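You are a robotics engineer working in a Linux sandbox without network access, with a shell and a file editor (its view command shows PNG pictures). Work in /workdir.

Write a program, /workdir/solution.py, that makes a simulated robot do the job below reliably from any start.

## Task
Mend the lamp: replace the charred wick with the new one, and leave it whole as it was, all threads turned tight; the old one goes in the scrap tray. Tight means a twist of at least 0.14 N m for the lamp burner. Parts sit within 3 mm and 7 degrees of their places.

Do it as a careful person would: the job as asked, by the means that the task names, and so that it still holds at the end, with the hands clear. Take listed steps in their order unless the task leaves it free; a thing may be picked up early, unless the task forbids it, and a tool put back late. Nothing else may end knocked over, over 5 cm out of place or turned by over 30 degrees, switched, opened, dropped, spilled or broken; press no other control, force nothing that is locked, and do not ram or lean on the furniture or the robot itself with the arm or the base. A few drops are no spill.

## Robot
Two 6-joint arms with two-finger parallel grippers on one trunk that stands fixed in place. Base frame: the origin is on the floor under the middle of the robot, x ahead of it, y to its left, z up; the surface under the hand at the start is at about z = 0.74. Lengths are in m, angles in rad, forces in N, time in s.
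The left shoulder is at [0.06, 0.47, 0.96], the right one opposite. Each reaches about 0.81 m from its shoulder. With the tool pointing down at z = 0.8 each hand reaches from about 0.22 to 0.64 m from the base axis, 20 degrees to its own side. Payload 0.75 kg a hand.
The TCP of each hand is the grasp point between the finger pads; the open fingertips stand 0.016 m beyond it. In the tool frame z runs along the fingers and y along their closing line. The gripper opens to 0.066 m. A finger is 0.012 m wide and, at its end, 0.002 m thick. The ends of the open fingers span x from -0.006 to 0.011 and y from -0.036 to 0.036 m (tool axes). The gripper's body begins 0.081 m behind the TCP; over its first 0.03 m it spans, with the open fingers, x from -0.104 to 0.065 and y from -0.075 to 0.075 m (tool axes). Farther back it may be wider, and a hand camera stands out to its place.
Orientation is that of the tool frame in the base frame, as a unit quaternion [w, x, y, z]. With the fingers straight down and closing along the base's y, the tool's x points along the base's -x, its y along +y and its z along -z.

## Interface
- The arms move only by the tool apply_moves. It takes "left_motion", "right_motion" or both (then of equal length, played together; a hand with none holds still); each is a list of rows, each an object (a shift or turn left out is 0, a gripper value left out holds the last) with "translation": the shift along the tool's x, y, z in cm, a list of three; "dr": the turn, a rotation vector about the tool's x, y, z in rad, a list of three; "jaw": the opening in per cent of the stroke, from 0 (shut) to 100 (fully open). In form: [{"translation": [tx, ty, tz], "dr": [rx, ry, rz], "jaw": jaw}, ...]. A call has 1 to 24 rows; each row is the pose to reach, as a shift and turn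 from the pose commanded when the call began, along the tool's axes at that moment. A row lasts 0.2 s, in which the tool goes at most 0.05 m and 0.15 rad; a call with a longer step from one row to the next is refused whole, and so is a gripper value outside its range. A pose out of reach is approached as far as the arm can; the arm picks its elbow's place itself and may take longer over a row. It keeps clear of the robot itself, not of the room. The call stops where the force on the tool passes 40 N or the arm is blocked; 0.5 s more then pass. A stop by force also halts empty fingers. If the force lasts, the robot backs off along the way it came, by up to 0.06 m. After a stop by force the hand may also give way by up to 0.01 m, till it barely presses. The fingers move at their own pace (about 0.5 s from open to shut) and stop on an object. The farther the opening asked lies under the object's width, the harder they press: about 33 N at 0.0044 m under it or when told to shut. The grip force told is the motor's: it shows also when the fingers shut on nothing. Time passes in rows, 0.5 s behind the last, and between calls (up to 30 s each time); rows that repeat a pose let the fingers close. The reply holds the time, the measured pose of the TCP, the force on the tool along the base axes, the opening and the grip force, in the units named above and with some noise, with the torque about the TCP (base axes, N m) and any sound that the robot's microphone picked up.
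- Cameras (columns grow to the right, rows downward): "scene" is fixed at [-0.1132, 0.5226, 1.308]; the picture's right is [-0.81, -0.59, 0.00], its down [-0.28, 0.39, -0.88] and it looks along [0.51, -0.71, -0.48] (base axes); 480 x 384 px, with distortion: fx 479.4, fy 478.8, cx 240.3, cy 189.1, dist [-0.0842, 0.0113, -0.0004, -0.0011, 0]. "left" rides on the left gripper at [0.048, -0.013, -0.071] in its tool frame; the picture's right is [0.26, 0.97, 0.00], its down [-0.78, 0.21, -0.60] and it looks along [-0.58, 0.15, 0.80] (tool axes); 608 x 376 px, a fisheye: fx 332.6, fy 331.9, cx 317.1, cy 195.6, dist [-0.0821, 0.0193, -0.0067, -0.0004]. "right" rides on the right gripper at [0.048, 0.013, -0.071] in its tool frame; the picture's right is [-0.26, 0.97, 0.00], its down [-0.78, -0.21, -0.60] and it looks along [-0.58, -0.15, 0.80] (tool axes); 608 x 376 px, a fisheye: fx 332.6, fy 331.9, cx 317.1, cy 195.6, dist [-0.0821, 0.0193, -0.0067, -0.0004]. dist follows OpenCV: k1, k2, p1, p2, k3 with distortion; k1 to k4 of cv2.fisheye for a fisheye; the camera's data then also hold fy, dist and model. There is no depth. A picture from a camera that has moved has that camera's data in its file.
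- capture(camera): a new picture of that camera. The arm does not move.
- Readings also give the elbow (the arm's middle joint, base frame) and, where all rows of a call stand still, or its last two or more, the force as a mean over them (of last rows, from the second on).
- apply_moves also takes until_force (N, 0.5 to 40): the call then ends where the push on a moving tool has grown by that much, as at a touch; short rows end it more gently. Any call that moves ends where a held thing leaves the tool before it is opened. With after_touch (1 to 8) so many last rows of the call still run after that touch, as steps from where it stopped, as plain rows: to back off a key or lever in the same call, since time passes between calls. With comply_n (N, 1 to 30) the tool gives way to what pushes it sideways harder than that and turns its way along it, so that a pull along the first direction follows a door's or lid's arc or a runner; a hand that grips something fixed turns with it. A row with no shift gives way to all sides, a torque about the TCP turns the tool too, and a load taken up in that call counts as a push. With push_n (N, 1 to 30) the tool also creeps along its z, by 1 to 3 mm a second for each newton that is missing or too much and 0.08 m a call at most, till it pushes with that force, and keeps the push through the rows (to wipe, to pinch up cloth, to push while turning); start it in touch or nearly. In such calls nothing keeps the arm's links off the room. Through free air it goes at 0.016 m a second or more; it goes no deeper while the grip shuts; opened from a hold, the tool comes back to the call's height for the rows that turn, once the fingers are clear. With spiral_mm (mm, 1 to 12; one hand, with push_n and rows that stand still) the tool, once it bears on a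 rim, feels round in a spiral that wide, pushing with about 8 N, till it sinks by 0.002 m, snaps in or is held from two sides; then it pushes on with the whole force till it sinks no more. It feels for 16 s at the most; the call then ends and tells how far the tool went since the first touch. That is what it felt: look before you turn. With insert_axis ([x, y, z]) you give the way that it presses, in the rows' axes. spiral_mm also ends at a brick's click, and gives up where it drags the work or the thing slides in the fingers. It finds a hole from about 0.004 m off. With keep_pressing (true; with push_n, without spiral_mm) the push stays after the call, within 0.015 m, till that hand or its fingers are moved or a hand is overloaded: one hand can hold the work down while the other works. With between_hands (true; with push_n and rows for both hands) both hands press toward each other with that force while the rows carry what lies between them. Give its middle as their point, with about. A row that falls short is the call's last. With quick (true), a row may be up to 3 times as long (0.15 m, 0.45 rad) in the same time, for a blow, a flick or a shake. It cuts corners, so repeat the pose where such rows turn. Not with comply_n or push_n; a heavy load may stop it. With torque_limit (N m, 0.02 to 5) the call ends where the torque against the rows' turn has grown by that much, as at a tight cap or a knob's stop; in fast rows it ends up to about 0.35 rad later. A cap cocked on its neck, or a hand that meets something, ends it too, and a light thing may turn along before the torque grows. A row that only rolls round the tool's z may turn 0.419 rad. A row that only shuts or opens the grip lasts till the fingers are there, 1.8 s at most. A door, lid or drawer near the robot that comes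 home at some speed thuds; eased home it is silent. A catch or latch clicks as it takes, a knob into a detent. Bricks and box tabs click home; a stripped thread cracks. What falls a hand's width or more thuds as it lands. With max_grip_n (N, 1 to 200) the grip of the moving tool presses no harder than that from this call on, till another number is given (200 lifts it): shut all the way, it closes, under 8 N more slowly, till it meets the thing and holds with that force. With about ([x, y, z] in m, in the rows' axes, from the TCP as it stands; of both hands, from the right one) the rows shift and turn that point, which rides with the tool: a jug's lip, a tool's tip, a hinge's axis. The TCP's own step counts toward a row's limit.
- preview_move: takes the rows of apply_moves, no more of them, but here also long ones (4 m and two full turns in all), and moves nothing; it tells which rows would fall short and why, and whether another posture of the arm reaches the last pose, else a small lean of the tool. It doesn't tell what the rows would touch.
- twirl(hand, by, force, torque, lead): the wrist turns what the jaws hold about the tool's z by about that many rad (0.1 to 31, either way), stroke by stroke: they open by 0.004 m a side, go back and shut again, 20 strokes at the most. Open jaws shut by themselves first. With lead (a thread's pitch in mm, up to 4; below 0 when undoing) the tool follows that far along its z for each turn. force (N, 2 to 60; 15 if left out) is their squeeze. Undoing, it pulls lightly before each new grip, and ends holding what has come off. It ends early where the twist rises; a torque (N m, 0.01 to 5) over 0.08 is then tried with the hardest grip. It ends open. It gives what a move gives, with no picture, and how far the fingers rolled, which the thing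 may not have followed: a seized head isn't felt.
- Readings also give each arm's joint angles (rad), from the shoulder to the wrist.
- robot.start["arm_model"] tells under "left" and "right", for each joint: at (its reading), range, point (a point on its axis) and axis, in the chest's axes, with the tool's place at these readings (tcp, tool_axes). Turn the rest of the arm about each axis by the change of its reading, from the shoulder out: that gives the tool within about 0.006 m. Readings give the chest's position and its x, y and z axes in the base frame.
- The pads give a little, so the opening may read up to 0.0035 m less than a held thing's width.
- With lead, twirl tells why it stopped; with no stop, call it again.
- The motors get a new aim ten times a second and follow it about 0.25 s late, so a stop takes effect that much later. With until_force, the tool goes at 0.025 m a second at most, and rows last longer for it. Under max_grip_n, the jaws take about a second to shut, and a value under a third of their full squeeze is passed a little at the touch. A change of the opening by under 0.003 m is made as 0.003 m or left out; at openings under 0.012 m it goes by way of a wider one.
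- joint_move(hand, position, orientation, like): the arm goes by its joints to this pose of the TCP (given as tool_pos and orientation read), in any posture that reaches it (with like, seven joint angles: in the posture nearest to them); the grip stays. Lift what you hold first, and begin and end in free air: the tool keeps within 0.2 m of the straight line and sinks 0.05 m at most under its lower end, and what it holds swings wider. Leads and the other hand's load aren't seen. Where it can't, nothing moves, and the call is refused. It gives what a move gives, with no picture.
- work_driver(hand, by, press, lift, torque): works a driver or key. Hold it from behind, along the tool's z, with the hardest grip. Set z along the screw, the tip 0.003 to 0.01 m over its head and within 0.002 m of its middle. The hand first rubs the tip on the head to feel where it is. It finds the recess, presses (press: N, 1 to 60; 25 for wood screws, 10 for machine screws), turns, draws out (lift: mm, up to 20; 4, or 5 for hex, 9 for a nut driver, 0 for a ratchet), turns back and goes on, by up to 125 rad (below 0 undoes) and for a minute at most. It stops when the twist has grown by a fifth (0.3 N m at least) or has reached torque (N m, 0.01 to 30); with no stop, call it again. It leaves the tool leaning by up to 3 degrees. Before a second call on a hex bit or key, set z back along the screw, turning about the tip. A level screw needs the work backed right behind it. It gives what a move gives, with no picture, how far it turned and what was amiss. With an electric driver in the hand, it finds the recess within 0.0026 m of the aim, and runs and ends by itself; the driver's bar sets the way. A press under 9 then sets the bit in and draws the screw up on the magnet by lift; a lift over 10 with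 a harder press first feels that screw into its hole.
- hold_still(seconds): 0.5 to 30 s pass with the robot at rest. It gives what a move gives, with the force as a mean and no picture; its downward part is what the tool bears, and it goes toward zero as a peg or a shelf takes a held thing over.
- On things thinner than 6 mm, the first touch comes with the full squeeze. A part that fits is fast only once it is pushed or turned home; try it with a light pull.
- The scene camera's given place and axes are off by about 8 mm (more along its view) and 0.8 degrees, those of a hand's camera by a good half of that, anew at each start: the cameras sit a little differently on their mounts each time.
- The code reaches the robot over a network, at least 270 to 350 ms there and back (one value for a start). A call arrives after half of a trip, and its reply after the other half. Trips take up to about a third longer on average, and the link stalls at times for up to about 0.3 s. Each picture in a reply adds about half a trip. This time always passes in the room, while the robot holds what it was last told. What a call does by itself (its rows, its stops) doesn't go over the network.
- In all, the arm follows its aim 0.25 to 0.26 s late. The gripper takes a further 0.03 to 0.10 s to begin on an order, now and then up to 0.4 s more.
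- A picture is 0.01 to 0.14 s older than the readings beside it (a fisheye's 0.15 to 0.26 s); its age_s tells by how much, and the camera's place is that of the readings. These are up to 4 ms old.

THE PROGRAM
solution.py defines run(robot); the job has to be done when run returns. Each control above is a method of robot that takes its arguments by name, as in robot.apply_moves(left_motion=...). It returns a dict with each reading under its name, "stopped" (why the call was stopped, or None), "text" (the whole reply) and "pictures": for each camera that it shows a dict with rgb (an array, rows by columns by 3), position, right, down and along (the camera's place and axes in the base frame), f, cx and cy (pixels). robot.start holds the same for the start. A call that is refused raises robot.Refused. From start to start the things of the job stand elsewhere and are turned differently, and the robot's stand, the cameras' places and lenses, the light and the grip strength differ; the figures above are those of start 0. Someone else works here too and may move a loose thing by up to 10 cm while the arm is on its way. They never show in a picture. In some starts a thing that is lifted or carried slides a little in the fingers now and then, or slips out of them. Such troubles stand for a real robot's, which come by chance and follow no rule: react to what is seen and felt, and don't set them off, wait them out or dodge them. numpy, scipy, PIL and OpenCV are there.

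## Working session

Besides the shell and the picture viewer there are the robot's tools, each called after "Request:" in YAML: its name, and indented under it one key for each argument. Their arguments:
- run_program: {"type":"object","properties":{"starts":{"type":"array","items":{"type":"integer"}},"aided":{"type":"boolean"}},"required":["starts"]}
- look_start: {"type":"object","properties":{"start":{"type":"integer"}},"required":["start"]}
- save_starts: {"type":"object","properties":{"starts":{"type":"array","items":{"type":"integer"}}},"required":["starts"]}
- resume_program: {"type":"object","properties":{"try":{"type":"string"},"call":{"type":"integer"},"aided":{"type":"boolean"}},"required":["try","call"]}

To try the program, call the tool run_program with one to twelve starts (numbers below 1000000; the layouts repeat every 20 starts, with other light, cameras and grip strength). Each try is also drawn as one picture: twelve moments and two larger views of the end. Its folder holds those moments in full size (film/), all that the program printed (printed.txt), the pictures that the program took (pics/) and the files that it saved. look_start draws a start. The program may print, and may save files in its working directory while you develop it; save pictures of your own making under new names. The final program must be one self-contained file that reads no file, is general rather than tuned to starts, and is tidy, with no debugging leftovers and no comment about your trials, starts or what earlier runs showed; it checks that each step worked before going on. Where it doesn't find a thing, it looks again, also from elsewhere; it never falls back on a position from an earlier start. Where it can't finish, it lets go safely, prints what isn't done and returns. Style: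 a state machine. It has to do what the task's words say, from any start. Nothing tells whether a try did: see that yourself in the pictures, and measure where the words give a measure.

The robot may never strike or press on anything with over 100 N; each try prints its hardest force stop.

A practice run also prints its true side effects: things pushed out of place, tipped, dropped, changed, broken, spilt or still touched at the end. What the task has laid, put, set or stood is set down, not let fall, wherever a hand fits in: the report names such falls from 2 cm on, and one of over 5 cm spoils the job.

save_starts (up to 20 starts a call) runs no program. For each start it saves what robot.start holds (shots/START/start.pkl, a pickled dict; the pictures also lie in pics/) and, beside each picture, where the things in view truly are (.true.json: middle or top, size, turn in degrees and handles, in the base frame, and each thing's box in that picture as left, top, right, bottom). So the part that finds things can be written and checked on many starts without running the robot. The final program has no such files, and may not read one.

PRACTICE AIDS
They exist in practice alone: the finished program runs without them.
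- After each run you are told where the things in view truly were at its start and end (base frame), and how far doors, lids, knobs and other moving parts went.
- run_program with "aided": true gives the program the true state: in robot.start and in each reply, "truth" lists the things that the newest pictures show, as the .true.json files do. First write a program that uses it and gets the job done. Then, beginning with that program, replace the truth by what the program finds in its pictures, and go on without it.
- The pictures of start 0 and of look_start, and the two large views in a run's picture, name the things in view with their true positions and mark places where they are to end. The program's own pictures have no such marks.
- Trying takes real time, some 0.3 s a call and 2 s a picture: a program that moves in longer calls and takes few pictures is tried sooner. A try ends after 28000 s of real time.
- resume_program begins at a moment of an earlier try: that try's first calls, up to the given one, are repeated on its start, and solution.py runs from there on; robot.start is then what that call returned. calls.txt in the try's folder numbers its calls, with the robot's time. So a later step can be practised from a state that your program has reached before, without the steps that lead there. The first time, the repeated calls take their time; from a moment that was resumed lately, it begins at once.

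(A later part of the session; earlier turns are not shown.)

```bash
cd /workdir && ls && ls src dev runs && wc -l src/*.py && cat src/a_head.py src/b_shapes.py src/c_view.py
```

```text
build.py
dev
pics
runs
shots
solution.py
src
start0
view
dev:
ba.py
ba2.py
col.pkl
col.py
dbg.py
e1.py
e2.py
e3.py
e4.py
e5.py
e6.py
e7.py
fing.pkl
fing.py
g_v1.py
geo.py
kin.py
lay.py
lg.py
lib.py
list.py
load.py
m2.py
mk.py
mont.py
off.pkl
off.py
off2.py
p6.py
p7.py
pv.py
s1.py
s2.py
s3.py
s4.py
s5.py
s6.py
set1.py
sor.py
src_v2
sum.sh
t1.py
t2.py
tr.sh
v1.py
v2.py
vis.py

runs:
002_start7
003_start7
004_start7
005_start7
006_start7
007_start14
007_start6
007_start7
008_start7
009_start7
010_start14
010_start7
011_start14
012_start14
013_start14
014_start14
015_start16
016_start1
016_start15
016_start16
016_start8
017_start23
018_start2
018_start23
019_start24
019_start25
019_start29
019_start30
019_start31
019_start32
019_start33
019_start37
019_start38
019_start39

src:
a_head.py
b_shapes.py
c_view.py
d_spot.py
e_arm.py
f_world.py
g_job.py
   92 src/a_head.py
  157 src/b_shapes.py
  209 src/c_view.py
   78 src/d_spot.py
  317 src/e_arm.py
  237 src/f_world.py
  579 src/g_job.py
 1669 total
"""Mend the paraffin lamp: old wick out and into the scrap tray, new wick in, all put back.

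The program is a state machine (class Mender). It sees with the two hand cameras: a thing is
first spotted by its colours and then measured by fitting its outline to the picture's edges.
Each camera is calibrated on its own fingers, and the joints' zero errors are worked out from
the things seen standing on the table. Lengths are in m unless marked mm; a pose is a 4 x 4
matrix, and a part's z is its axis, with the origin in its underside.
"""
from collections import namedtuple
from contextlib import suppress

import cv2
import numpy as np
from scipy.ndimage import gaussian_filter1d, maximum_filter1d
from scipy.spatial import ConvexHull
from scipy.spatial.transform import Rotation

TABLE_Z = 0.74
UP = np.array([0.0, 0.0, 1.0])
TURN = 2 * np.pi


class Trouble(Exception):
    """A step did not work as planned."""


# ---------------------------------------------------------------- geometry

def unit(v):
    return v / (np.linalg.norm(v, axis=-1, keepdims=True) + 1e-12)


def rot(vector):
    return cv2.Rodrigues(np.asarray(vector, float))[0]


def rotvec(matrix):
    return Rotation.from_matrix(matrix).as_rotvec()


def pose(place=(0, 0, 0), axes=np.eye(3)):
    T = np.eye(4)
    T[:3, :3], T[:3, 3] = axes, place
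    return T


def true_axes(columns):
    u, _, v = np.linalg.svd(np.array(columns, float).T)
    return u @ v


def inv(T):
    return pose(-T[:3, 3] @ T[:3, :3], T[:3, :3].T)


def mapped(T, points):
    return points @ T[:3, :3].T + T[:3, 3]


def raised(T, height):
    return pose(height * UP) @ T


def spun(T, turn):
    """T turned about the vertical through its own origin."""
    return pose(T[:3, 3], rot(turn * UP) @ T[:3, :3])


def nudged(T, change):
    """T shifted by change[:3] and turned about its own origin by change[3:]."""
    return pose(T[:3, 3] + change[:3], rot(change[3:]) @ T[:3, :3])


def change_between(A, B):
    return np.r_[B[:3, 3] - A[:3, 3], rotvec(B[:3, :3] @ A[:3, :3].T)]


def turn_onto(a, b):
    """The smallest turn that takes direction a to direction b."""
    normal = np.cross(a, b)
    return rot(unit(normal) * np.arctan2(np.linalg.norm(normal), a @ b))


def lean(T):
    return np.arccos(np.clip(T[2, 2], -1, 1))


def doubt(point, shift, tilt):
    """Covariance of a pose at point that may be shifted, and tilted about the frame's origin."""
    spread = np.diag(np.r_[np.broadcast_to(shift, 3), np.broadcast_to(tilt, 3)])
    spread[:3, 3:] = np.cross(spread[3:, 3:], point).T
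    return spread @ spread.T


# ---------------------------------------------------------------- the things' shapes

TABLE, RED, GREEN, BRASS, WHITE, CHAR, GLASS, STEEL = range(8)
COLOURS = np.array([(115, 135, 165), (170, 50, 45), (60, 130, 70), (150, 105, 30),
                    (220, 215, 205), (45, 40, 40), (180, 180, 175), (180, 180, 180)])


def wick_profile(cloth):
    return [(7.4, 0, BRASS, 0), (14, 0, BRASS, 1), (14, 3.1, BRASS, 1), (10.5, 3.1, cloth, 1),
            (10.5, 31, cloth, 1), (9.6, 32, cloth, 0), (7.4, 32, cloth, 1), (7.4, 0, cloth, 0)]


# Corners of each part's section: radius and height in mm, the material from there on, and
# whether the corner shows as an edge.
PROFILES = {
    'foot': [(0, 0, RED, 0), (56, 0, RED, 1), (56, 5.8, RED, 1), (44.3, 11.9, RED, 0),
             (52, 21.9, RED, 1), (52, 37.9, RED, 1), (42, 49, RED, 1), (16.9, 53.4, BRASS, 0),
             (16.9, 60.8, BRASS, 1), (15.4, 62, BRASS, 0), (6.6, 62, BRASS, 0),
             (6.6, 92, BRASS, 1), (5.4, 92, BRASS, 1), (5.4, 62, BRASS, 0), (0, 62, BRASS, 0)],
    'old wick': wick_profile(CHAR),
    'new wick': wick_profile(WHITE),
    'burner': [(17.5, 0, BRASS, 0), (21, 0, BRASS, 1), (21, 11.9, BRASS, 0), (26, 11.9, BRASS, 1),
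               (26, 29.1, BRASS, 1), (25, 29.1, BRASS, 0), (22.8, 27, BRASS, 1),
               (22.8, 15, BRASS, 0), (13, 15, BRASS, 0), (13, 33, BRASS, 1), (11.1, 33, BRASS, 1),
               (11.1, 11.8, BRASS, 1), (17.5, 11, BRASS, 0), (17.5, 0, BRASS, 0)],
    'chimney': [(19, 0, GLASS, 0), (22, 0, GLASS, 1), (22, 20, GLASS, 0), (29, 42, GLASS, 0),
                (29, 46, GLASS, 1), (17.3, 74, GLASS, 0), (22, 74, GLASS, 0), (22, 75.3, GLASS, 1),
                (17.1, 75.3, GLASS, 1), (17.1, 126, GLASS, 1), (14.5, 126, GLASS, 1),
                (14.5, 0, GLASS, 0)],
    'shade': [(57, 0, GREEN, 0), (59, 0, GREEN, 1), (59, 2.65, GREEN, 1), (20.9, 30.2, GREEN, 1),
              (20.9, 42, GREEN, 1), (17.9, 42, GREEN, 1), (17.9, 28.3, GREEN, 1),
              (57, 0, GREEN, 0)],
}
# Height of each part's underside over the table in the whole lamp.
SEATS = {'foot': 0.0, 'old wick': 0.062, 'new wick': 0.062, 'burner': 0.054, 'chimney': 0.069,
         'shade': 0.119}
THREAD, LEAD = 2 * TURN, 0.002 / TURN       # the burner's thread: its angle, and its rise per rad


class Round:
    """Turned parts, put together as in the lamp, with the burner undone by so many rad.

    The parts in among hide them and form their background, but add nothing to the outline.
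    """
    sure = 0.23                     # support of a fit from which on the shape counts as seen

    def __init__(self, parts, undone=0.0, among=()):
        rows = []
        self.seats = {part: seat - SEATS[parts[0]] + (part == 'burner') * LEAD * undone
                      for part, seat in SEATS.items()}
        for part in [*parts, *among]:
            corners = np.array(PROFILES[part])[:, :2] / 1000 + (0, self.seats[part])
            for a, b, (_, _, material, sharp) in zip(corners, corners[1:], PROFILES[part]):
                rows.append((a, b, material, sharp, part in parts))
        self.start, self.end, self.material, self.sharp, self.own = map(np.array, zip(*rows))
        self.along = unit(self.end - self.start)
        self.normal = self.along[:, ::-1] * [1, -1]
        self.level = (self.normal * self.start).sum(1)
        self.low = np.minimum(self.start, self.end) - 1e-6
        self.high = np.maximum(self.start, self.end) + 1e-6
        self.radius, self.height = self.high.max(0)
        self.section = np.vstack([self.start, (self.start + self.end) / 2])

    def stances(self, toppled):
        """Poses in which the shape rests on the origin, in a list for each way that it can."""
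        ways, middle = [[pose()]], self.height / 2
        corners = np.vstack([self.start, self.start * [-1, 1]]) - (0, middle)
        hull = ConvexHull(corners)
        for (nr, nz, depth), ends in zip(hull.equations, corners[hull.simplices]):
            along = ends @ (-nz, nr)
            if toppled and nr > -1e-6 and nz > -0.99 and along.min() < 0.004 > -along.max():
                T = pose(-depth * UP, rot([0, np.arctan2(nr, -nz), 0]))
                turns = np.arange(12 if nr > 0.01 else 1) * TURN / 12
                ways.append([spun(T, turn) @ pose(-middle * UP) for turn in turns])
        return ways

    def span(self, T):
        """The heights of the shape's lowest and highest point at pose T."""
        r, z = self.section.T * [[np.sin(lean(T))], [np.cos(lean(T))]]
        return T[2, 3] + (z - r).min(), T[2, 3] + (z + r).max()

    def cast(self, eye, rays):
        """How far each ray goes till it meets the shape, and the material there."""
        nr, nz = self.normal.T
        k, dz = self.level - nz * eye[2], rays[:, 2:] * nz
        a = nr ** 2 * (rays[:, :2] ** 2).sum(1)[:, None] - dz ** 2
        b = nr ** 2 * (rays[:, :2] @ eye[:2])[:, None] + k * dz
        c = nr ** 2 * (eye[:2] @ eye[:2]) - k ** 2
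        square = np.where(np.abs(nr) < 1e-6, 0, b * b - a * c)
        root, a = np.sqrt(np.maximum(square, 0)), np.where(np.abs(a) < 1e-12, 1e-12, a)
        reach = np.full(a.shape, np.inf)
        for t in ((-b - root) / a, (-b + root) / a):
            z = eye[2] + t * rays[:, 2:]
            r = np.hypot(eye[0] + t * rays[:, :1], eye[1] + t * rays[:, 1:2])
            hit = ((square >= 0) & (t > 0) & (z >= self.low[:, 1]) & (z <= self.high[:, 1])
                   & (r >= self.low[:, 0]) & (r <= self.high[:, 0]))
            reach = np.minimum(reach, np.where(hit, t, np.inf))
        nearest = reach.min(1)
        return nearest, np.where(np.isfinite(nearest), self.material[reach.argmin(1)], TABLE)

    def outline(self, eye, step):
        """Points and tangents of the rims and silhouette lines that can be seen from eye."""
        marks = []
        for i in np.flatnonzero(self.sharp * self.own):
            count = max(16, int(TURN * self.start[i, 0] / step))
            marks += [(i, 0, TURN * k / count, 1) for k in range(count)]
        off_axis, bearing = np.hypot(eye[0], eye[1]), np.arctan2(eye[1], eye[0])
        for i, (nr, nz) in enumerate(self.normal):
            k = self.level[i] - nz * eye[2]
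            if self.own[i] and nr > 0.05 and abs(k) < nr * off_axis:
                half = np.arccos(k / (nr * off_axis))
                length = np.linalg.norm(self.end[i] - self.start[i])
                count = int(length * off_axis / np.linalg.norm(eye) / step)
                marks += [(i, (j + 0.5) / count, bearing + side * half, 0)
                          for j in range(count) for side in (-1, 1)]
        i, share, angle, rim = np.array(marks).T
        i, rim = i.astype(int), rim[:, None] > 0
        section = self.start[i] + share[:, None] * (self.end - self.start)[i]
        out = np.stack([np.cos(angle), np.sin(angle), 0 * angle], 1)
        points = section[:, :1] * out + section[:, 1:] * UP
        slope = self.along[i, :1] * out + self.along[i, 1:] * UP
        sight = points + np.where(rim, 0, 1e-4) * out - eye
        seen = self.cast(eye, unit(sight))[0] > np.linalg.norm(sight, axis=1) - 4e-4
        return points[seen], np.where(rim, np.cross(UP, out), slope)[seen]

    def bands(self):
        """For each stretch of the section, points on the two circles that bound it."""
        angle = np.linspace(0, TURN, 36, endpoint=False)
        ring = np.stack([np.cos(angle), np.sin(angle), 0 * angle], 1)
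        return [np.vstack([r * ring + z * UP for r, z in ends])
                for ends in zip(self.start, self.end)]


class Tray:
    """The scrap tray. Its walls mirror the table, so it shows only as its opening."""
    half, corner = np.array([0.045, 0.035]), 0.008
    radius, height, floor, sure = 0.055, 0.022, 0.004, 0.45
    section = np.array([(radius, height)])

    def stances(self, toppled):
        return [[spun(pose(), turn) for turn in np.arange(8) * np.pi / 8]]

    def cast(self, eye, rays):
        reach = (self.height - eye[2]) / rays[:, 2]
        hit = (reach > 0) & (np.abs(eye[:2] + reach[:, None] * rays[:, :2]) < self.half).all(1)
        return np.where(hit, reach, np.inf), np.where(hit, STEEL, TABLE)

    def outline(self, eye, step):
        points, tangents = [], []
        for (along, out), (length, width) in zip((np.eye(3)[:2], np.eye(3)[1::-1]),
                                                 (self.half, self.half[::-1])):
            for x in np.arange(self.corner - length, length - self.corner, step):
                points += [x * along + side * width * out + self.height * UP for side in (-1, 1)]
                tangents += [along, along]
        return np.array(points), np.array(tangents)


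# ---------------------------------------------------------------- pictures

# A finger in mm in the tool frame, y counted from its pad: three edges to calibrate on (each
# with its number of points and the side on which the finger lies), and two hulls that hold it.
FINGER_EDGES = [((7.77, -0.07, 16), (-2.02, -0.07, 16), np.linspace(0.2, 0.8, 8), 1),
                ((-2.02, -0.07, 16), (-22.2, 5.56, -40), np.linspace(0.04, 1, 36), 1),
                ((7.77, 2.11, 16), (15.04, 17.67, -20), np.linspace(0.04, 1, 30), -1)]
FINGER_HULLS = [
    [(7.8, 0, 16), (-2, 0, 16), (7.8, 2.2, 16), (-2, 2.2, 16), (-22.2, 5.6, -40), (15, 17.7, -20),
     (19, 26, -40), (19, 3, -40), (-22, 26, -40)],
    [(x, y, z) for x, z in ((14, -25), (26, -38), (30, -50), (-28, -55), (-22, -40))
     for y in (3, 30)]]


def on_finger(points_mm, width, side):
    return (np.array(points_mm) / 1000 + [0, width / 2, 0]) * [1, side, 1]


def sample(image, pixels):
    """The image's values at pixels, an array of shape (rows, columns, 2)."""
    return cv2.remap(image, pixels.astype(np.float32), None, cv2.INTER_LINEAR,
                     borderMode=cv2.BORDER_REPLICATE)


def best_peak(offsets, strength, weight):
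    """For each row of strength, where its local peak of most weight lies, and its index."""
    peaks = np.zeros(strength.shape, bool)
    peaks[:, 1:-1] = (strength[:, 1:-1] >= strength[:, :-2]) & (strength[:, 1:-1] > strength[:, 2:])
    rows = np.arange(len(strength))
    i = np.clip(np.argmax(np.where(peaks, weight, -1), 1), 1, len(offsets) - 2)
    a, b, c = (strength[rows, i + k] for k in (-1, 0, 1))
    fraction = np.clip(0.5 * (a - c) / np.minimum(a - 2 * b + c, -1e-6), -1, 1)
    return offsets[i] + 0.5 * fraction, (rows, i), peaks[rows, i]


class View:
    """A hand camera's picture. Points and rays are in the tool frame."""

    def __init__(self, picture, mount, width):
        self.image = np.asarray(picture['rgb'], np.float32)
        self.mount, self.width = mount, width
        self.focal = np.array([picture['f'], picture['fy']])
        self.centre = np.array([picture['cx'], picture['cy']])
        self.lens = np.r_[np.array(picture['dist'])[::-1], 1]
        self.usable = np.zeros(self.image.shape[:2], np.uint8)
        cv2.circle(self.usable, tuple(int(c) for c in self.centre), int(0.94 * picture['f']), 1, -1)
        self.usable[:3], self.usable[-3:], self.usable[:, :3], self.usable[:, -3:] = 0, 0, 0, 0
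        for side in (-1, 1):
            for hull in FINGER_HULLS:
                corners = on_finger(hull, width, side)
                share = np.linspace(0, 1, 8)[:, None, None, None]
                self.hide((share * corners + (1 - share) * corners[:, None]).reshape(-1, 3))

    def hide(self, points):
        """Leave out the part of the picture that the points span."""
        hull = cv2.convexHull(np.round(self.project(points)).astype(np.int32))
        cv2.fillConvexPoly(self.usable, hull, 0)
        cv2.polylines(self.usable, [hull], True, 0, 7)

    def shows(self, pixels):
        limit = np.array(self.usable.shape[::-1]) - 1
        ij = np.clip(np.round(pixels).astype(int), 0, limit)
        return self.usable[ij[..., 1], ij[..., 0]] > 0

    def bent(self, angle):
        return angle * np.polyval(self.lens, angle * angle)

    def project(self, points):
        p = mapped(inv(self.mount), points)
        r = np.hypot(p[..., 0], p[..., 1]) + 1e-12
        scale = self.bent(np.minimum(np.arctan2(r, p[..., 2]), 1.4)) / r
        return p[..., :2] * scale[..., None] * self.focal + self.centre

    def rays(self, pixels):
        m = (pixels - self.centre) / self.focal
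        r = np.linalg.norm(m, axis=-1, keepdims=True) + 1e-12
        angles = np.linspace(0, 1.3, 300)
        angle = np.interp(r, self.bent(angles), angles)
        return np.concatenate([m * np.sin(angle) / r, np.cos(angle)], -1) @ self.mount[:3, :3].T

    def project_edges(self, points, tangents):
        """Pixels and normals in the picture of points on edges."""
        pixels = self.project(points)
        return pixels, unit(self.project(points + 1e-4 * tangents) - pixels)[:, ::-1] * [1, -1]

    def edge_motion(self, points, normals, pivot):
        """How edge points move across their edges as they are nudged about pivot."""
        pixels = self.project(points)
        push = np.stack([((self.project(points + 1e-6 * e) - pixels) * normals).sum(1) / 1e-6
                         for e in np.eye(3)], 1)
        return np.hstack([push, np.cross(points - pivot, push)])

    def across(self, pixels, normals, reach):
        """Offsets along the normals, and the colours a pixel before and behind each."""
        offsets = np.arange(-reach - 1, reach + 1.01, 0.5)
        line = pixels[:, None] + offsets[:, None] * normals[:, None]
        aside = 1.2 * normals[:, None, ::-1] * [-1, 1]
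        colours = sum(sample(self.image, line + k * aside) for k in (-1, 0, 1)) / 3
        return offsets[2:-2], colours[:, :-4], colours[:, 4:]


def calibrate_mount(picture, mount, width):
    """The camera's true pose on the hand, from where it sees the edges of the fingers."""
    points, tangents = [], []
    for side in (-1, 1):
        for a, b, shares, sense in FINGER_EDGES:
            a, b = on_finger([a, b], width, side)
            points += list(a + shares[:, None] * (b - a))
            tangents += [-side * sense * unit(b - a)] * len(shares)
    points, tangents = np.array(points), np.array(tangents)
    view = View(picture, mount, width)
    dark = ((view.image.max(-1) < 110) & (np.ptp(view.image, axis=-1) < 25)).astype(np.float32)
    normals = view.project_edges(points, tangents)[1]
    rng, shift = np.random.default_rng(0), np.zeros(3)
    for spread, blur in ((0.005, 3), (0.0015, 1.5), (0.0005, 1)):
        soft, step = cv2.GaussianBlur(dark, (0, 0), blur), 1.5 * blur * normals
        shifts = shift + spread * rng.normal(size=(3000, 3))
        pixels = view.project(points - shifts[:, None])
        shift = shifts[(sample(soft, pixels - step) - sample(soft, pixels + step)).sum(1).argmax()]
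    change, prior = np.r_[shift, 0, 0, 0], np.diag(np.repeat([0.004, 0.005], 3) ** -2)
    for reach, spread in ((8, 4), (5, 3), (4, 2), (3, 2), (3, 2)):
        view.mount = nudged(mount, change)
        pixels, normals = view.project_edges(points, tangents)
        offsets, inner, outer = view.across(pixels, normals, reach)
        strength = (np.linalg.norm(outer - inner, axis=-1) * (inner.max(-1) < 130)
                    * (outer.sum(-1) > inner.sum(-1) - 10))
        miss, at, found = best_peak(offsets, strength, np.minimum(strength, 60)
                                    * np.exp(-0.5 * (offsets / spread) ** 2))
        weight = 4 * found * (strength[at] > 20) / (1 + (4 * miss / spread) ** 2)
        motion = -view.edge_motion(points, normals, view.mount[:3, 3])
        change += np.linalg.solve(motion.T * weight @ motion + prior,
                                  motion.T @ (weight * miss) - prior @ change)
    return nudged(mount, change)


# ---------------------------------------------------------------- measuring by edges

Fit = namedtuple('Fit', 'pose information support points')


def log_colour(colours):
    logs = np.log(colours + 15.0)
    return logs - 0.75 * logs.mean(-1, keepdims=True)


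def expected_edges(view, shape, T):
    """Pixels, normals, colour steps and motion of the edges that shape shows at pose T."""
    eye = mapped(inv(T), view.mount[:3, 3])
    step = 3 * np.linalg.norm(eye - shape.height / 2 * UP) / view.focal[0]
    points, tangents = shape.outline(eye, step)
    points = mapped(T, points)
    pixels, normals = view.project_edges(points, tangents @ T[:3, :3].T)
    seen = view.shows(pixels)
    points, pixels, normals = points[seen], pixels[seen], normals[seen]
    before, behind = (shape.cast(eye, view.rays(pixels + k * normals) @ T[:3, :3])[1]
                      for k in (-1.2, 1.2))
    steps = log_colour(COLOURS[behind]) - log_colour(COLOURS[before])
    return pixels, normals, steps, view.edge_motion(points, normals, T[:3, 3])


def edge_evidence(view, pixels, normals, steps, reach):
    """Along each normal: offsets, contrast, and how well it suits the expected edge (0 to 1)."""
    offsets, a, b = view.across(pixels, normals, reach)
    contrast = np.linalg.norm(b - a, axis=-1)
    relative = contrast / ((a + b).mean(-1) / 2 + 40)
    likeness = (unit(log_colour(b) - log_colour(a)) * unit(steps)[:, None]).sum(-1)
    likeness = np.where(steps.any(1)[:, None], np.clip(2 * likeness, 0, 1), 0.6)
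    return offsets, contrast, likeness * relative ** 2 / (relative ** 2 + 0.04)


def measure(view, shape, guess, covariance):
    """Fit the shape's outline to the picture, starting at guess. Its support is 0 to 1."""
    rng, prior = np.random.default_rng(0), np.linalg.inv(covariance)
    change, unseen = np.zeros(6), Fit(guess, None, 0.0, 0)
    for scale in (1.0, 0.1):
        edges = expected_edges(view, shape, nudged(guess, change))
        if len(edges[0]) < 30:
            return unseen
        some = rng.permutation(len(edges[0]))[:400]
        pixels, normals, steps, motion = (e[some] for e in edges)
        search, best = scale * covariance, np.zeros(6)
        spread = np.sqrt((motion @ search * motion).sum(1).mean())
        offsets, _, evidence = edge_evidence(view, pixels, normals, steps,
                                             int(np.clip(3.5 * spread, 6, 50)))
        for count in [1500] + [600] * 6:
            spread = np.sqrt((motion @ search * motion).sum(1).mean())
            soft = gaussian_filter1d(evidence, max(1.0, 0.5 * spread), axis=1)
            soft[:, [0, -1]] = 0
            tries = best + rng.normal(size=(count, 6)) @ np.linalg.cholesky(search).T
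            at = np.clip(np.round(2 * (tries @ motion.T - offsets[0])), 0, len(offsets) - 1)
            score = (soft[np.arange(len(pixels)), at.astype(int)].mean(1)
                     - 0.002 * ((change + tries) @ prior * (change + tries)).sum(1))
            elite = tries[np.argsort(-score)[:25]]
            best, search = elite[:8].mean(0), 1.5 * np.cov(elite.T) + 0.1 * search
        change += best
    for spread in (2.0, 1.5, 1.0, 1.0):
        pixels, normals, steps, motion = expected_edges(view, shape, nudged(guess, change))
        if len(pixels) < 30:
            return unseen
        offsets, contrast, evidence = edge_evidence(view, pixels, normals, steps, 4)
        miss, at, found = best_peak(offsets, contrast,
                                    evidence * np.exp(-0.5 * (offsets / spread) ** 2))
        weight = found * evidence[at] / (1 + (2 * miss / spread) ** 2)
        information = motion.T * weight @ motion / 4
        change += np.linalg.solve(information + prior,
                                  motion.T @ (weight * miss) / 4 - prior @ change)
    return Fit(nudged(guess, change), information, weight.mean(), len(weight))
```

```bash
cd /workdir && cat src/d_spot.py src/e_arm.py
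```

```text
# ---------------------------------------------------------------- spotting by colours

def grid(xs, ys):
    """Points at table height, as an array of shape (len(xs), len(ys), 3)."""
    return np.stack(np.meshgrid(xs, ys, [TABLE_Z], indexing='ij'), -1)[:, :, 0]


TILE = 0.05
TILES = grid(np.arange(0.175, 0.7, TILE), np.arange(-0.425, 0.5, TILE)).reshape(-1, 3)


def ramp(x, zero, one):
    return np.clip((x - zero) / (one - zero), 0, 1)


def likenesses(view):
    """For each material, how much each pixel looks like it. The blue table sets the balance."""
    r, g, b = np.moveaxis(view.image + 6, -1, 0)
    logs = np.log([r / g, b / g, (r + g + b) / 3])
    table = (logs[1] - logs[0] > 0.2) & (logs[2] > 4.25) & (view.usable > 0)
    balance = np.median(logs[:, table], 1) if table.sum() > 500 else np.array([-0.18, 0.14, 5.0])
    red, blue, light = logs - balance[:, None, None]
    table = ramp(red - blue, 0.24, 0.14) * ramp(np.abs(red + blue), 0.25, 0.15)
    grey = ramp(np.hypot(red - 0.22, blue + 0.2), 0.32, 0.18) * (1 - table)
    painted = [ramp(red, 0.4, 0.65) * ramp(blue, -0.65, -0.4),
               ramp(red, 0.1, -0.1) * ramp(blue, -0.2, -0.35)]
    brass = ramp(red, 0.1, 0.25) * ramp(blue, -0.27, -0.45)
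    maps = np.array([table * ramp(light, -1.2, -0.8), *painted,
                     np.maximum(brass, 0.6 * (1 - table - sum(painted))),       # it may glare
                     grey * ramp(light, -0.9, -0.3),
                     ramp(red, 0.05, 0.2) * ramp(red, 0.8, 0.6) * ramp(light, -0.4, -0.8),
                     grey * ramp(light, -0.5, -0.1),
                     grey])
    return np.where(view.usable > 0, maps, 0.25)


def pattern(shape, eye):
    """Points that the shape shows to eye and a fringe of table round it, with their materials
    and the groups that they form: one for each material, and four for the fringe."""
    middle = shape.height / 2 * UP
    sight = middle - eye
    across = unit(np.cross(sight, [0.01, 0, 1]))
    half = 1.4 * np.hypot(shape.radius, shape.height / 2)
    u, v = np.mgrid[-half:half:25j, -half:half:25j].reshape(2, -1, 1)
    rays = unit(sight + u * across + v * unit(np.cross(sight, across)))
    reach, materials = shape.cast(eye, rays)
    hit = np.isfinite(reach)
    near = cv2.dilate(hit.reshape(25, 25).astype(np.uint8), np.ones((5, 5), np.uint8)).ravel() > 0
    points = eye + rays * np.where(hit, reach, np.linalg.norm(sight))[:, None]
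    groups = np.where(hit, materials, -(u > 0)[:, 0].astype(int) - 2 * (v > 0)[:, 0])[near]
    return points[near], materials[near], groups[:, None] == np.unique(groups)


def spot(view, maps, tool, shape, stances):
    """Scores and poses, best first, at which shape suits the maps of the picture's colours.

    Each stance (a pose on the origin) is tried all over each tile of the table.
    """
    back, eye, found = inv(tool), mapped(tool, view.mount[:3, 3]), []
    count = 12 if shape.radius < 0.03 else 7
    offsets = TILE * ((np.arange(count) + 0.5) / count - 0.5)
    shifts = grid(offsets, offsets).reshape(-1, 3) * [1, 1, 0]
    for centre in TILES:
        ij = np.round(view.project(mapped(back, centre + shifts + shape.height / 2 * UP)))
        if np.linalg.norm(centre - eye) > 0.6 or not view.shows(ij).any():
            continue
        for stance in stances:
            T = pose(centre) @ stance
            points, materials, groups = pattern(shape, mapped(inv(T), eye))
            pixels = view.project(mapped(back, mapped(T, points) + shifts[:, None]))
            ij = np.clip(np.round(pixels).astype(int), 0, np.array(maps.shape[:0:-1]) - 1)
            suits = maps[materials, ij[..., 1], ij[..., 0]]
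            sizes = groups.sum(0)
            scores = np.exp(np.average(np.log(suits @ groups / sizes + 0.02), 1, np.sqrt(sizes)))
            found.append((scores.max(), pose(shifts[scores.argmax()]) @ T))
    return sorted(found, key=lambda entry: -entry[0])


# ---------------------------------------------------------------- the arms

JOINTS = [0, 1, 3, 4, 5, 6]         # the third entry of the readings is not a joint
ROLL = np.array([0, 0, 0, 0, 0, 1.0])
SWING = np.array([0.02, 0, 0, 0.025, 0, 0])     # run-up for joints that a descent leaves still
STROKE, FINGERTIP = 0.066, 0.016
WRIST_TO_TCP, EASY_REACH = 0.2, 0.585
MAX_TILT = 0.75                     # at which the hand's body still clears the table
BODY = [(x, y, z) for x in np.linspace(-0.104, 0.065, 8) for y in np.linspace(-0.075, 0.075, 7)
        for z in (-0.081, -0.111)]


class Halted(Trouble):
    """A move ended early."""


class Arm:
    """One arm. q holds its joint readings, and q + error are the true angles.

    Friction keeps each joint behind its command, so the command leads the goal by a bias and,
    in the direction of motion, a dead band; both are learnt from the moves in free air.
    """

    def __init__(self, robot, name):
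        start, model = robot.start, robot.start['arm_model'][name]
        chest = pose(start['chest position'], true_axes(start['chest axes']))
        self.robot, self.name = robot, name
        self.zero, self.limits = np.array(model['at'])[JOINTS], np.array(model['range'])[JOINTS]
        self.pivots = mapped(chest, np.array(model['point'])[JOINTS])
        self.axes = unit(np.array(model['axis'])[JOINTS]) @ chest[:3, :3].T
        self.zero_tool = chest @ pose(model['tcp'], true_axes(model['tool_axes']))
        self.shoulder = self.pivots[1]
        self.error, self.bias = np.zeros(6), np.zeros(6)
        self.band = np.array([0.0035, 0.011, 0.009, 0.003, 0.003, 0.005])
        self.note(start)
        self.goal, self.command = self.q, self.q
        picture = start['pictures'][name]
        axes = true_axes([picture[key] for key in ('right', 'down', 'along')])
        mount = inv(self.tool) @ pose(picture['position'], axes)
        self.mount = calibrate_mount(picture, mount, self.width)
        self.side = np.sign(self.shoulder[1])
        self.load, self.hold = None, None       # the thing held, and its pose in the tool frame

    # kinematics

    def forward(self, q):
        """The tool's pose and Jacobian at joint angles q."""
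        T, axes, pivots = np.eye(4), [], []
        for axis, pivot, angle in zip(self.axes, self.pivots, q - self.zero):
            axes.append(T[:3, :3] @ axis)
            pivots.append(mapped(T, pivot))
            turn = rot(axis * angle)
            T = T @ pose(pivot - turn @ pivot, turn)
        T = T @ self.zero_tool
        return T, np.hstack([np.cross(axes, T[:3, 3] - np.array(pivots)), axes]).T

    def solve(self, target, seed=None):
        """The readings at which the tool is truly at target."""
        q = (self.goal if seed is None else seed) + self.error
        for _ in range(60):
            T, jacobian = self.forward(q)
            miss = change_between(T, target)
            if np.abs(miss).max() < 1e-6:
                return q - self.error
            step = np.linalg.lstsq(jacobian, miss, rcond=None)[0]
            q = np.clip(q + step * min(1, 0.2 / np.abs(step).max()), *self.limits.T)
        raise Trouble(f'the {self.name} hand cannot reach {np.round(target[:3, 3], 2)}')

    def reaches(self, target):
        """Whether the joints can follow the way from pointing down to target."""
        q = self.goal
        with suppress(Trouble):
            down = self.eased(self.pointing(target[:3, 3]))
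            for T in [down] + self.way(down, target, 0.03)[::-4][::-1]:
                q = self.solve(T, q)
            return bool(np.all(np.abs(q - self.limits.T) > 0.06))
        return False

    @property
    def tool(self):
        return self.forward(self.q + self.error)[0]

    @property
    def aim(self):
        return self.forward(self.goal + self.error)[0]

    @property
    def yaw(self):
        return self.side * self.goal[5]

    def outward(self, place):
        return unit((place - self.shoulder) * [1, 1, 0])

    def stretch(self, T):
        """How far the wrist would be beyond easy reach with the tool at T."""
        return np.linalg.norm(mapped(T, -WRIST_TO_TCP * UP) - self.shoulder) - EASY_REACH

    def pointing(self, place, pitch=0.0, yaw=0.0):
        """The tool at place, fingers down but for a pitch away from the shoulder."""
        out = rot(yaw * UP) @ self.outward(place)
        y, z = np.cross(UP, out), np.sin(pitch) * out - np.cos(pitch) * UP
        return pose(place, np.array([np.cross(y, z), y, z]).T)

    def eased(self, target):
        """The target, pitched away from the shoulder as far as easy reach calls for."""
        axis = np.cross(self.outward(target[:3, 3]), UP)
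        for pitch in np.arange(0, 1.0, 0.02):
            T = nudged(target, np.r_[0, 0, 0, pitch * axis])
            if self.stretch(T) < 0:
                break
        return T

    def pitch_for(self, *places):
        return max(np.pi - lean(self.eased(self.pointing(place))) for place in places)

    def bearing(self, place, yaw=0.0):
        """The tool's pose that has the load stand on place, as upright as the hand can hold it."""
        axes = self.pointing(place, 0, yaw)[:3, :3]
        turn = rotvec(turn_onto(axes @ self.hold[:3, 2], UP))
        T = pose(axes=rot(unit(turn) * min(np.linalg.norm(turn), MAX_TILT)) @ axes)
        return pose(place - np.r_[(T @ self.hold)[:2, 3], self.underside(T)]) @ T

    def underside(self, T):
        """The height of the load's lowest point with the tool at T."""
        return self.load.shape.span(T @ self.hold)[0]

    def bulk(self, width):
        """Points all over the hand and its load, in the tool frame."""
        points = [BODY] + [on_finger(h, width, side) for h in FINGER_HULLS for side in (-1, 1)]
        if self.load:
            points += [mapped(self.hold, band[::3]) for band in self.load.shape.bands()]
        return np.vstack(points)

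    @property
    def sag(self):
        """How far the tool is held up over its aim."""
        return self.tool[2, 3] - self.aim[2, 3]

    # readings

    def note(self, reply):
        place, quaternion, angles, force, torque, self.width = (
            reply[f'{self.name}_{key}'] for key in
            ('tool_pos', 'orientation', 'joint angles', 'force', 'torque', 'gripper_width'))
        q = np.array(angles)[JOINTS]
        T, jacobian = self.forward(q)
        axes = Rotation.from_quat(np.roll(quaternion, -1)).as_matrix()
        miss = change_between(T, pose(place, axes))
        weighted = jacobian.T / np.repeat([0.00012, 0.001], 3) ** 2
        self.q = q + np.linalg.solve(weighted @ jacobian + np.eye(6) / 0.0005 ** 2, weighted @ miss)
        self.twist = T[:3, 2] @ torque
        self.lift = force[2]  #DBG

    def look(self, reply=None):
        reply = reply or self.robot.capture(camera=self.name)
        return View(reply['pictures'][self.name], self.mount, self.width)

    # motion

    def send(self, commands, **options):
        """Run through the joint commands, one a row. Returns why it was stopped, if it was."""
        for first in range(0, len(commands), 24):
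            batch, back = commands[first:first + 24], inv(self.forward(self.command)[0])
            steps = [back @ self.forward(q)[0] for q in batch]
            rows = [{'translation': list(100 * T[:3, 3]), 'dr': list(rotvec(T[:3, :3]))}
                    for T in steps]
            stopped = self.play(rows, **options)
            if stopped:
                return stopped
            self.command = batch[-1]
        return None

    def play(self, rows, **options):
        reply = self.robot.apply_moves(**{self.name + '_motion': rows}, **options)
        self.note(reply)
        if reply['stopped']:
            trace('  stopped:', reply['stopped'])  #DBG
            self.goal, self.command = self.q, self.q
        elif 'out of reach' in reply['text']:
            trace('  out of reach', reply['text'][-200:])  #DBG
            self.goal, self.command = self.q, self.q + self.command - self.goal
            return 'out of reach'
        return reply['stopped']

    def follow(self, goals, free=True):
        """Pass through joint goals; free tells that nothing is touched on the way."""
        lead, commands = self.command - self.goal, []
        for before, goal in zip([self.goal] + goals, goals):
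            way = np.sign(goal - before) * (np.abs(goal - before) > 0.0015)
            lead = np.where(way, self.bias + way * self.band, lead)
            commands.append(goal + lead)
        stopped = self.send(commands)
        if stopped:
            raise Halted(stopped)
        self.goal = goals[-1]
        if free:
            short = np.clip(self.goal - self.q, -0.015, 0.015) * np.abs(way)
            self.bias += 0.45 * short
            self.band += 0.12 * short * way

    def way(self, A, B, step):
        """Poses in a straight line from A to B, on which the wrist never rolls through its stop."""
        a, b = (rotvec(self.pointing(T[:3, 3])[:3, :3].T @ T[:3, :3]) for T in (A, B))
        line = (B - A)[:3, 3]
        length = np.linalg.norm(line)
        count = int(max(length / step, (np.linalg.norm(b - a) + length / 0.27) / 0.11)) + 1
        return [self.pointing(A[:3, 3] + share * line) @ pose(axes=rot(a + share * (b - a)))
                for share in np.arange(1, count + 1) / count]

    def move(self, *targets, step=0.03, free=True):
        goals = [self.goal]
        for A, B in zip((self.aim,) + targets, targets):
            for T in self.way(A, B, step):
                goals.append(self.solve(T, goals[-1]))
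        self.follow(goals[1:], free)

    def shift(self, height, step=0.009, free=False):
        self.move(raised(self.aim, height), step=step, free=free)

    def unload(self):
        """Stop pressing down, without drawing the hand up."""
        lead = self.command - self.goal
        goal = self.solve(raised(self.aim, max(0, self.sag) + 0.002))
        if not self.send([goal + lead]):
            self.goal = goal

    def relax(self):
        """Take the lead out of the command, so that the hand stays put when it is jolted."""
        self.goal = self.q
        self.send([self.goal + self.bias])

    def run_up(self, target):
        """The pose from which settle comes down on target."""
        return self.forward(self.solve(raised(target, 0.02)) + SWING + self.error)[0]

    def settle(self, target, tolerance, point=(0, 0, 0)):
        """Come down on target, always by the same way, till point (tool frame) is in its place."""
        point = np.array(point, float)
        for attempt in range(10):
            self.move(self.run_up(target))
            self.move(target, step=0.009)
            miss = mapped(self.tool, point) - mapped(target, point)
            trace('  settle', miss * 1e3)  #DBG
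            if np.linalg.norm(miss * [1, 1, 0.3]) < tolerance * (1 + 0.1 * attempt):
                return

    def roll(self, turn, pace=0.4, **options):
        """Roll the tool, anticlockwise from above. Returns why it was stopped, if it was."""
        count = int(abs(turn) / pace) + 1
        rows = [{'dr': [0, 0, -turn * min(i / count, 1)]} for i in range(1, count + 3)]
        stopped = self.play(rows, **options)
        if not stopped:
            change = self.side * turn * ROLL
            self.goal, self.command = self.goal + change, self.command + change
        return stopped

    def jaws(self, width, force=200):
        self.play([{'jaw': 100 * width / STROKE}], max_grip_n=force)


class Calibration:
    """Works out the joints' zero errors, and where things stand, from all that has been seen."""
    PRIOR = np.diag(np.array([0.026, 0.017, 0.02, 0.06, 0.03, 0.035] * 2) ** -2)

    def __init__(self, arms):
        self.arms, self.sightings, self.places = arms, [], []

    def add(self, arm, fit, thing):
        """Take in a sighting of a thing that stands upright, and bring its pose up to date."""
        covariance = np.linalg.inv(fit.information + np.diag(np.repeat([0.02, 0.3], 3) ** -2))
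        while True:
            fresh = thing.mark is None
            if fresh:
                thing.mark = len(self.places)
                self.places.append((arm.tool @ fit.pose)[:3, 3])
                self.places[-1][2] = thing.pose[2, 3]
            self.sightings.append((arm, arm.q, fit.pose, covariance, thing.mark))
            if self.adjust(arm) < 16 or fresh:
                break
            self.sightings.pop()
            thing.mark = None
        thing.pose = pose(self.places[thing.mark], thing.pose[:3, :3])

    def adjust(self, now):
        """Least squares that favour sightings from near the present pose; the last one's misfit."""
        here = now.tool
        for _ in range(3):
            size = 12 + 2 * len(self.places)
            normal, right = 1e-3 * np.eye(size), np.zeros(size)
            normal[:12, :12] = self.PRIOR
            right[:12] = -self.PRIOR @ np.concatenate([arm.error for arm in self.arms])
            for arm, q, seen, covariance, mark in self.sightings:
                T, jacobian = arm.forward(q + arm.error)
                place, axis = (T @ seen)[:3, 3], (T @ seen)[:3, 2]
                miss = np.r_[self.places[mark] - place, np.cross(axis, UP)[:2]]
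                slope, first = np.zeros((5, size)), 6 * self.arms.index(arm)
                swing = np.cross(jacobian[3:].T, place - T[:3, 3]).T
                slope[:3, first:first + 6] = jacobian[:3] + swing
                slope[3:, first:first + 6] = jacobian[3:5]
                slope[:2, 12 + 2 * mark:14 + 2 * mark] = -np.eye(2)
                turn = np.kron(np.eye(2), T[:3, :3])[:5]
                away = np.linalg.norm(T[:3, 3] - here[:3, 3]) + 0.05 * np.linalg.norm(T - here)
                slack = 1 + 20 * min(away, 0.15)
                weight = np.linalg.inv(turn @ covariance @ turn.T
                                       + np.diag(slack * np.repeat([0.0004, 0.003], [3, 2])) ** 2)
                misfit = miss @ weight @ miss
                weight /= np.sqrt(1 + misfit / 8)
                normal += slope.T @ weight @ slope
                right += slope.T @ weight @ miss
            step = np.linalg.solve(normal, right)
            for arm, change in zip(self.arms, step[:12].reshape(2, 6)):
                arm.error = arm.error + change
            for place, change in zip(self.places, step[12:].reshape(-1, 2)):
                place[:2] += change
        return misfit
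```

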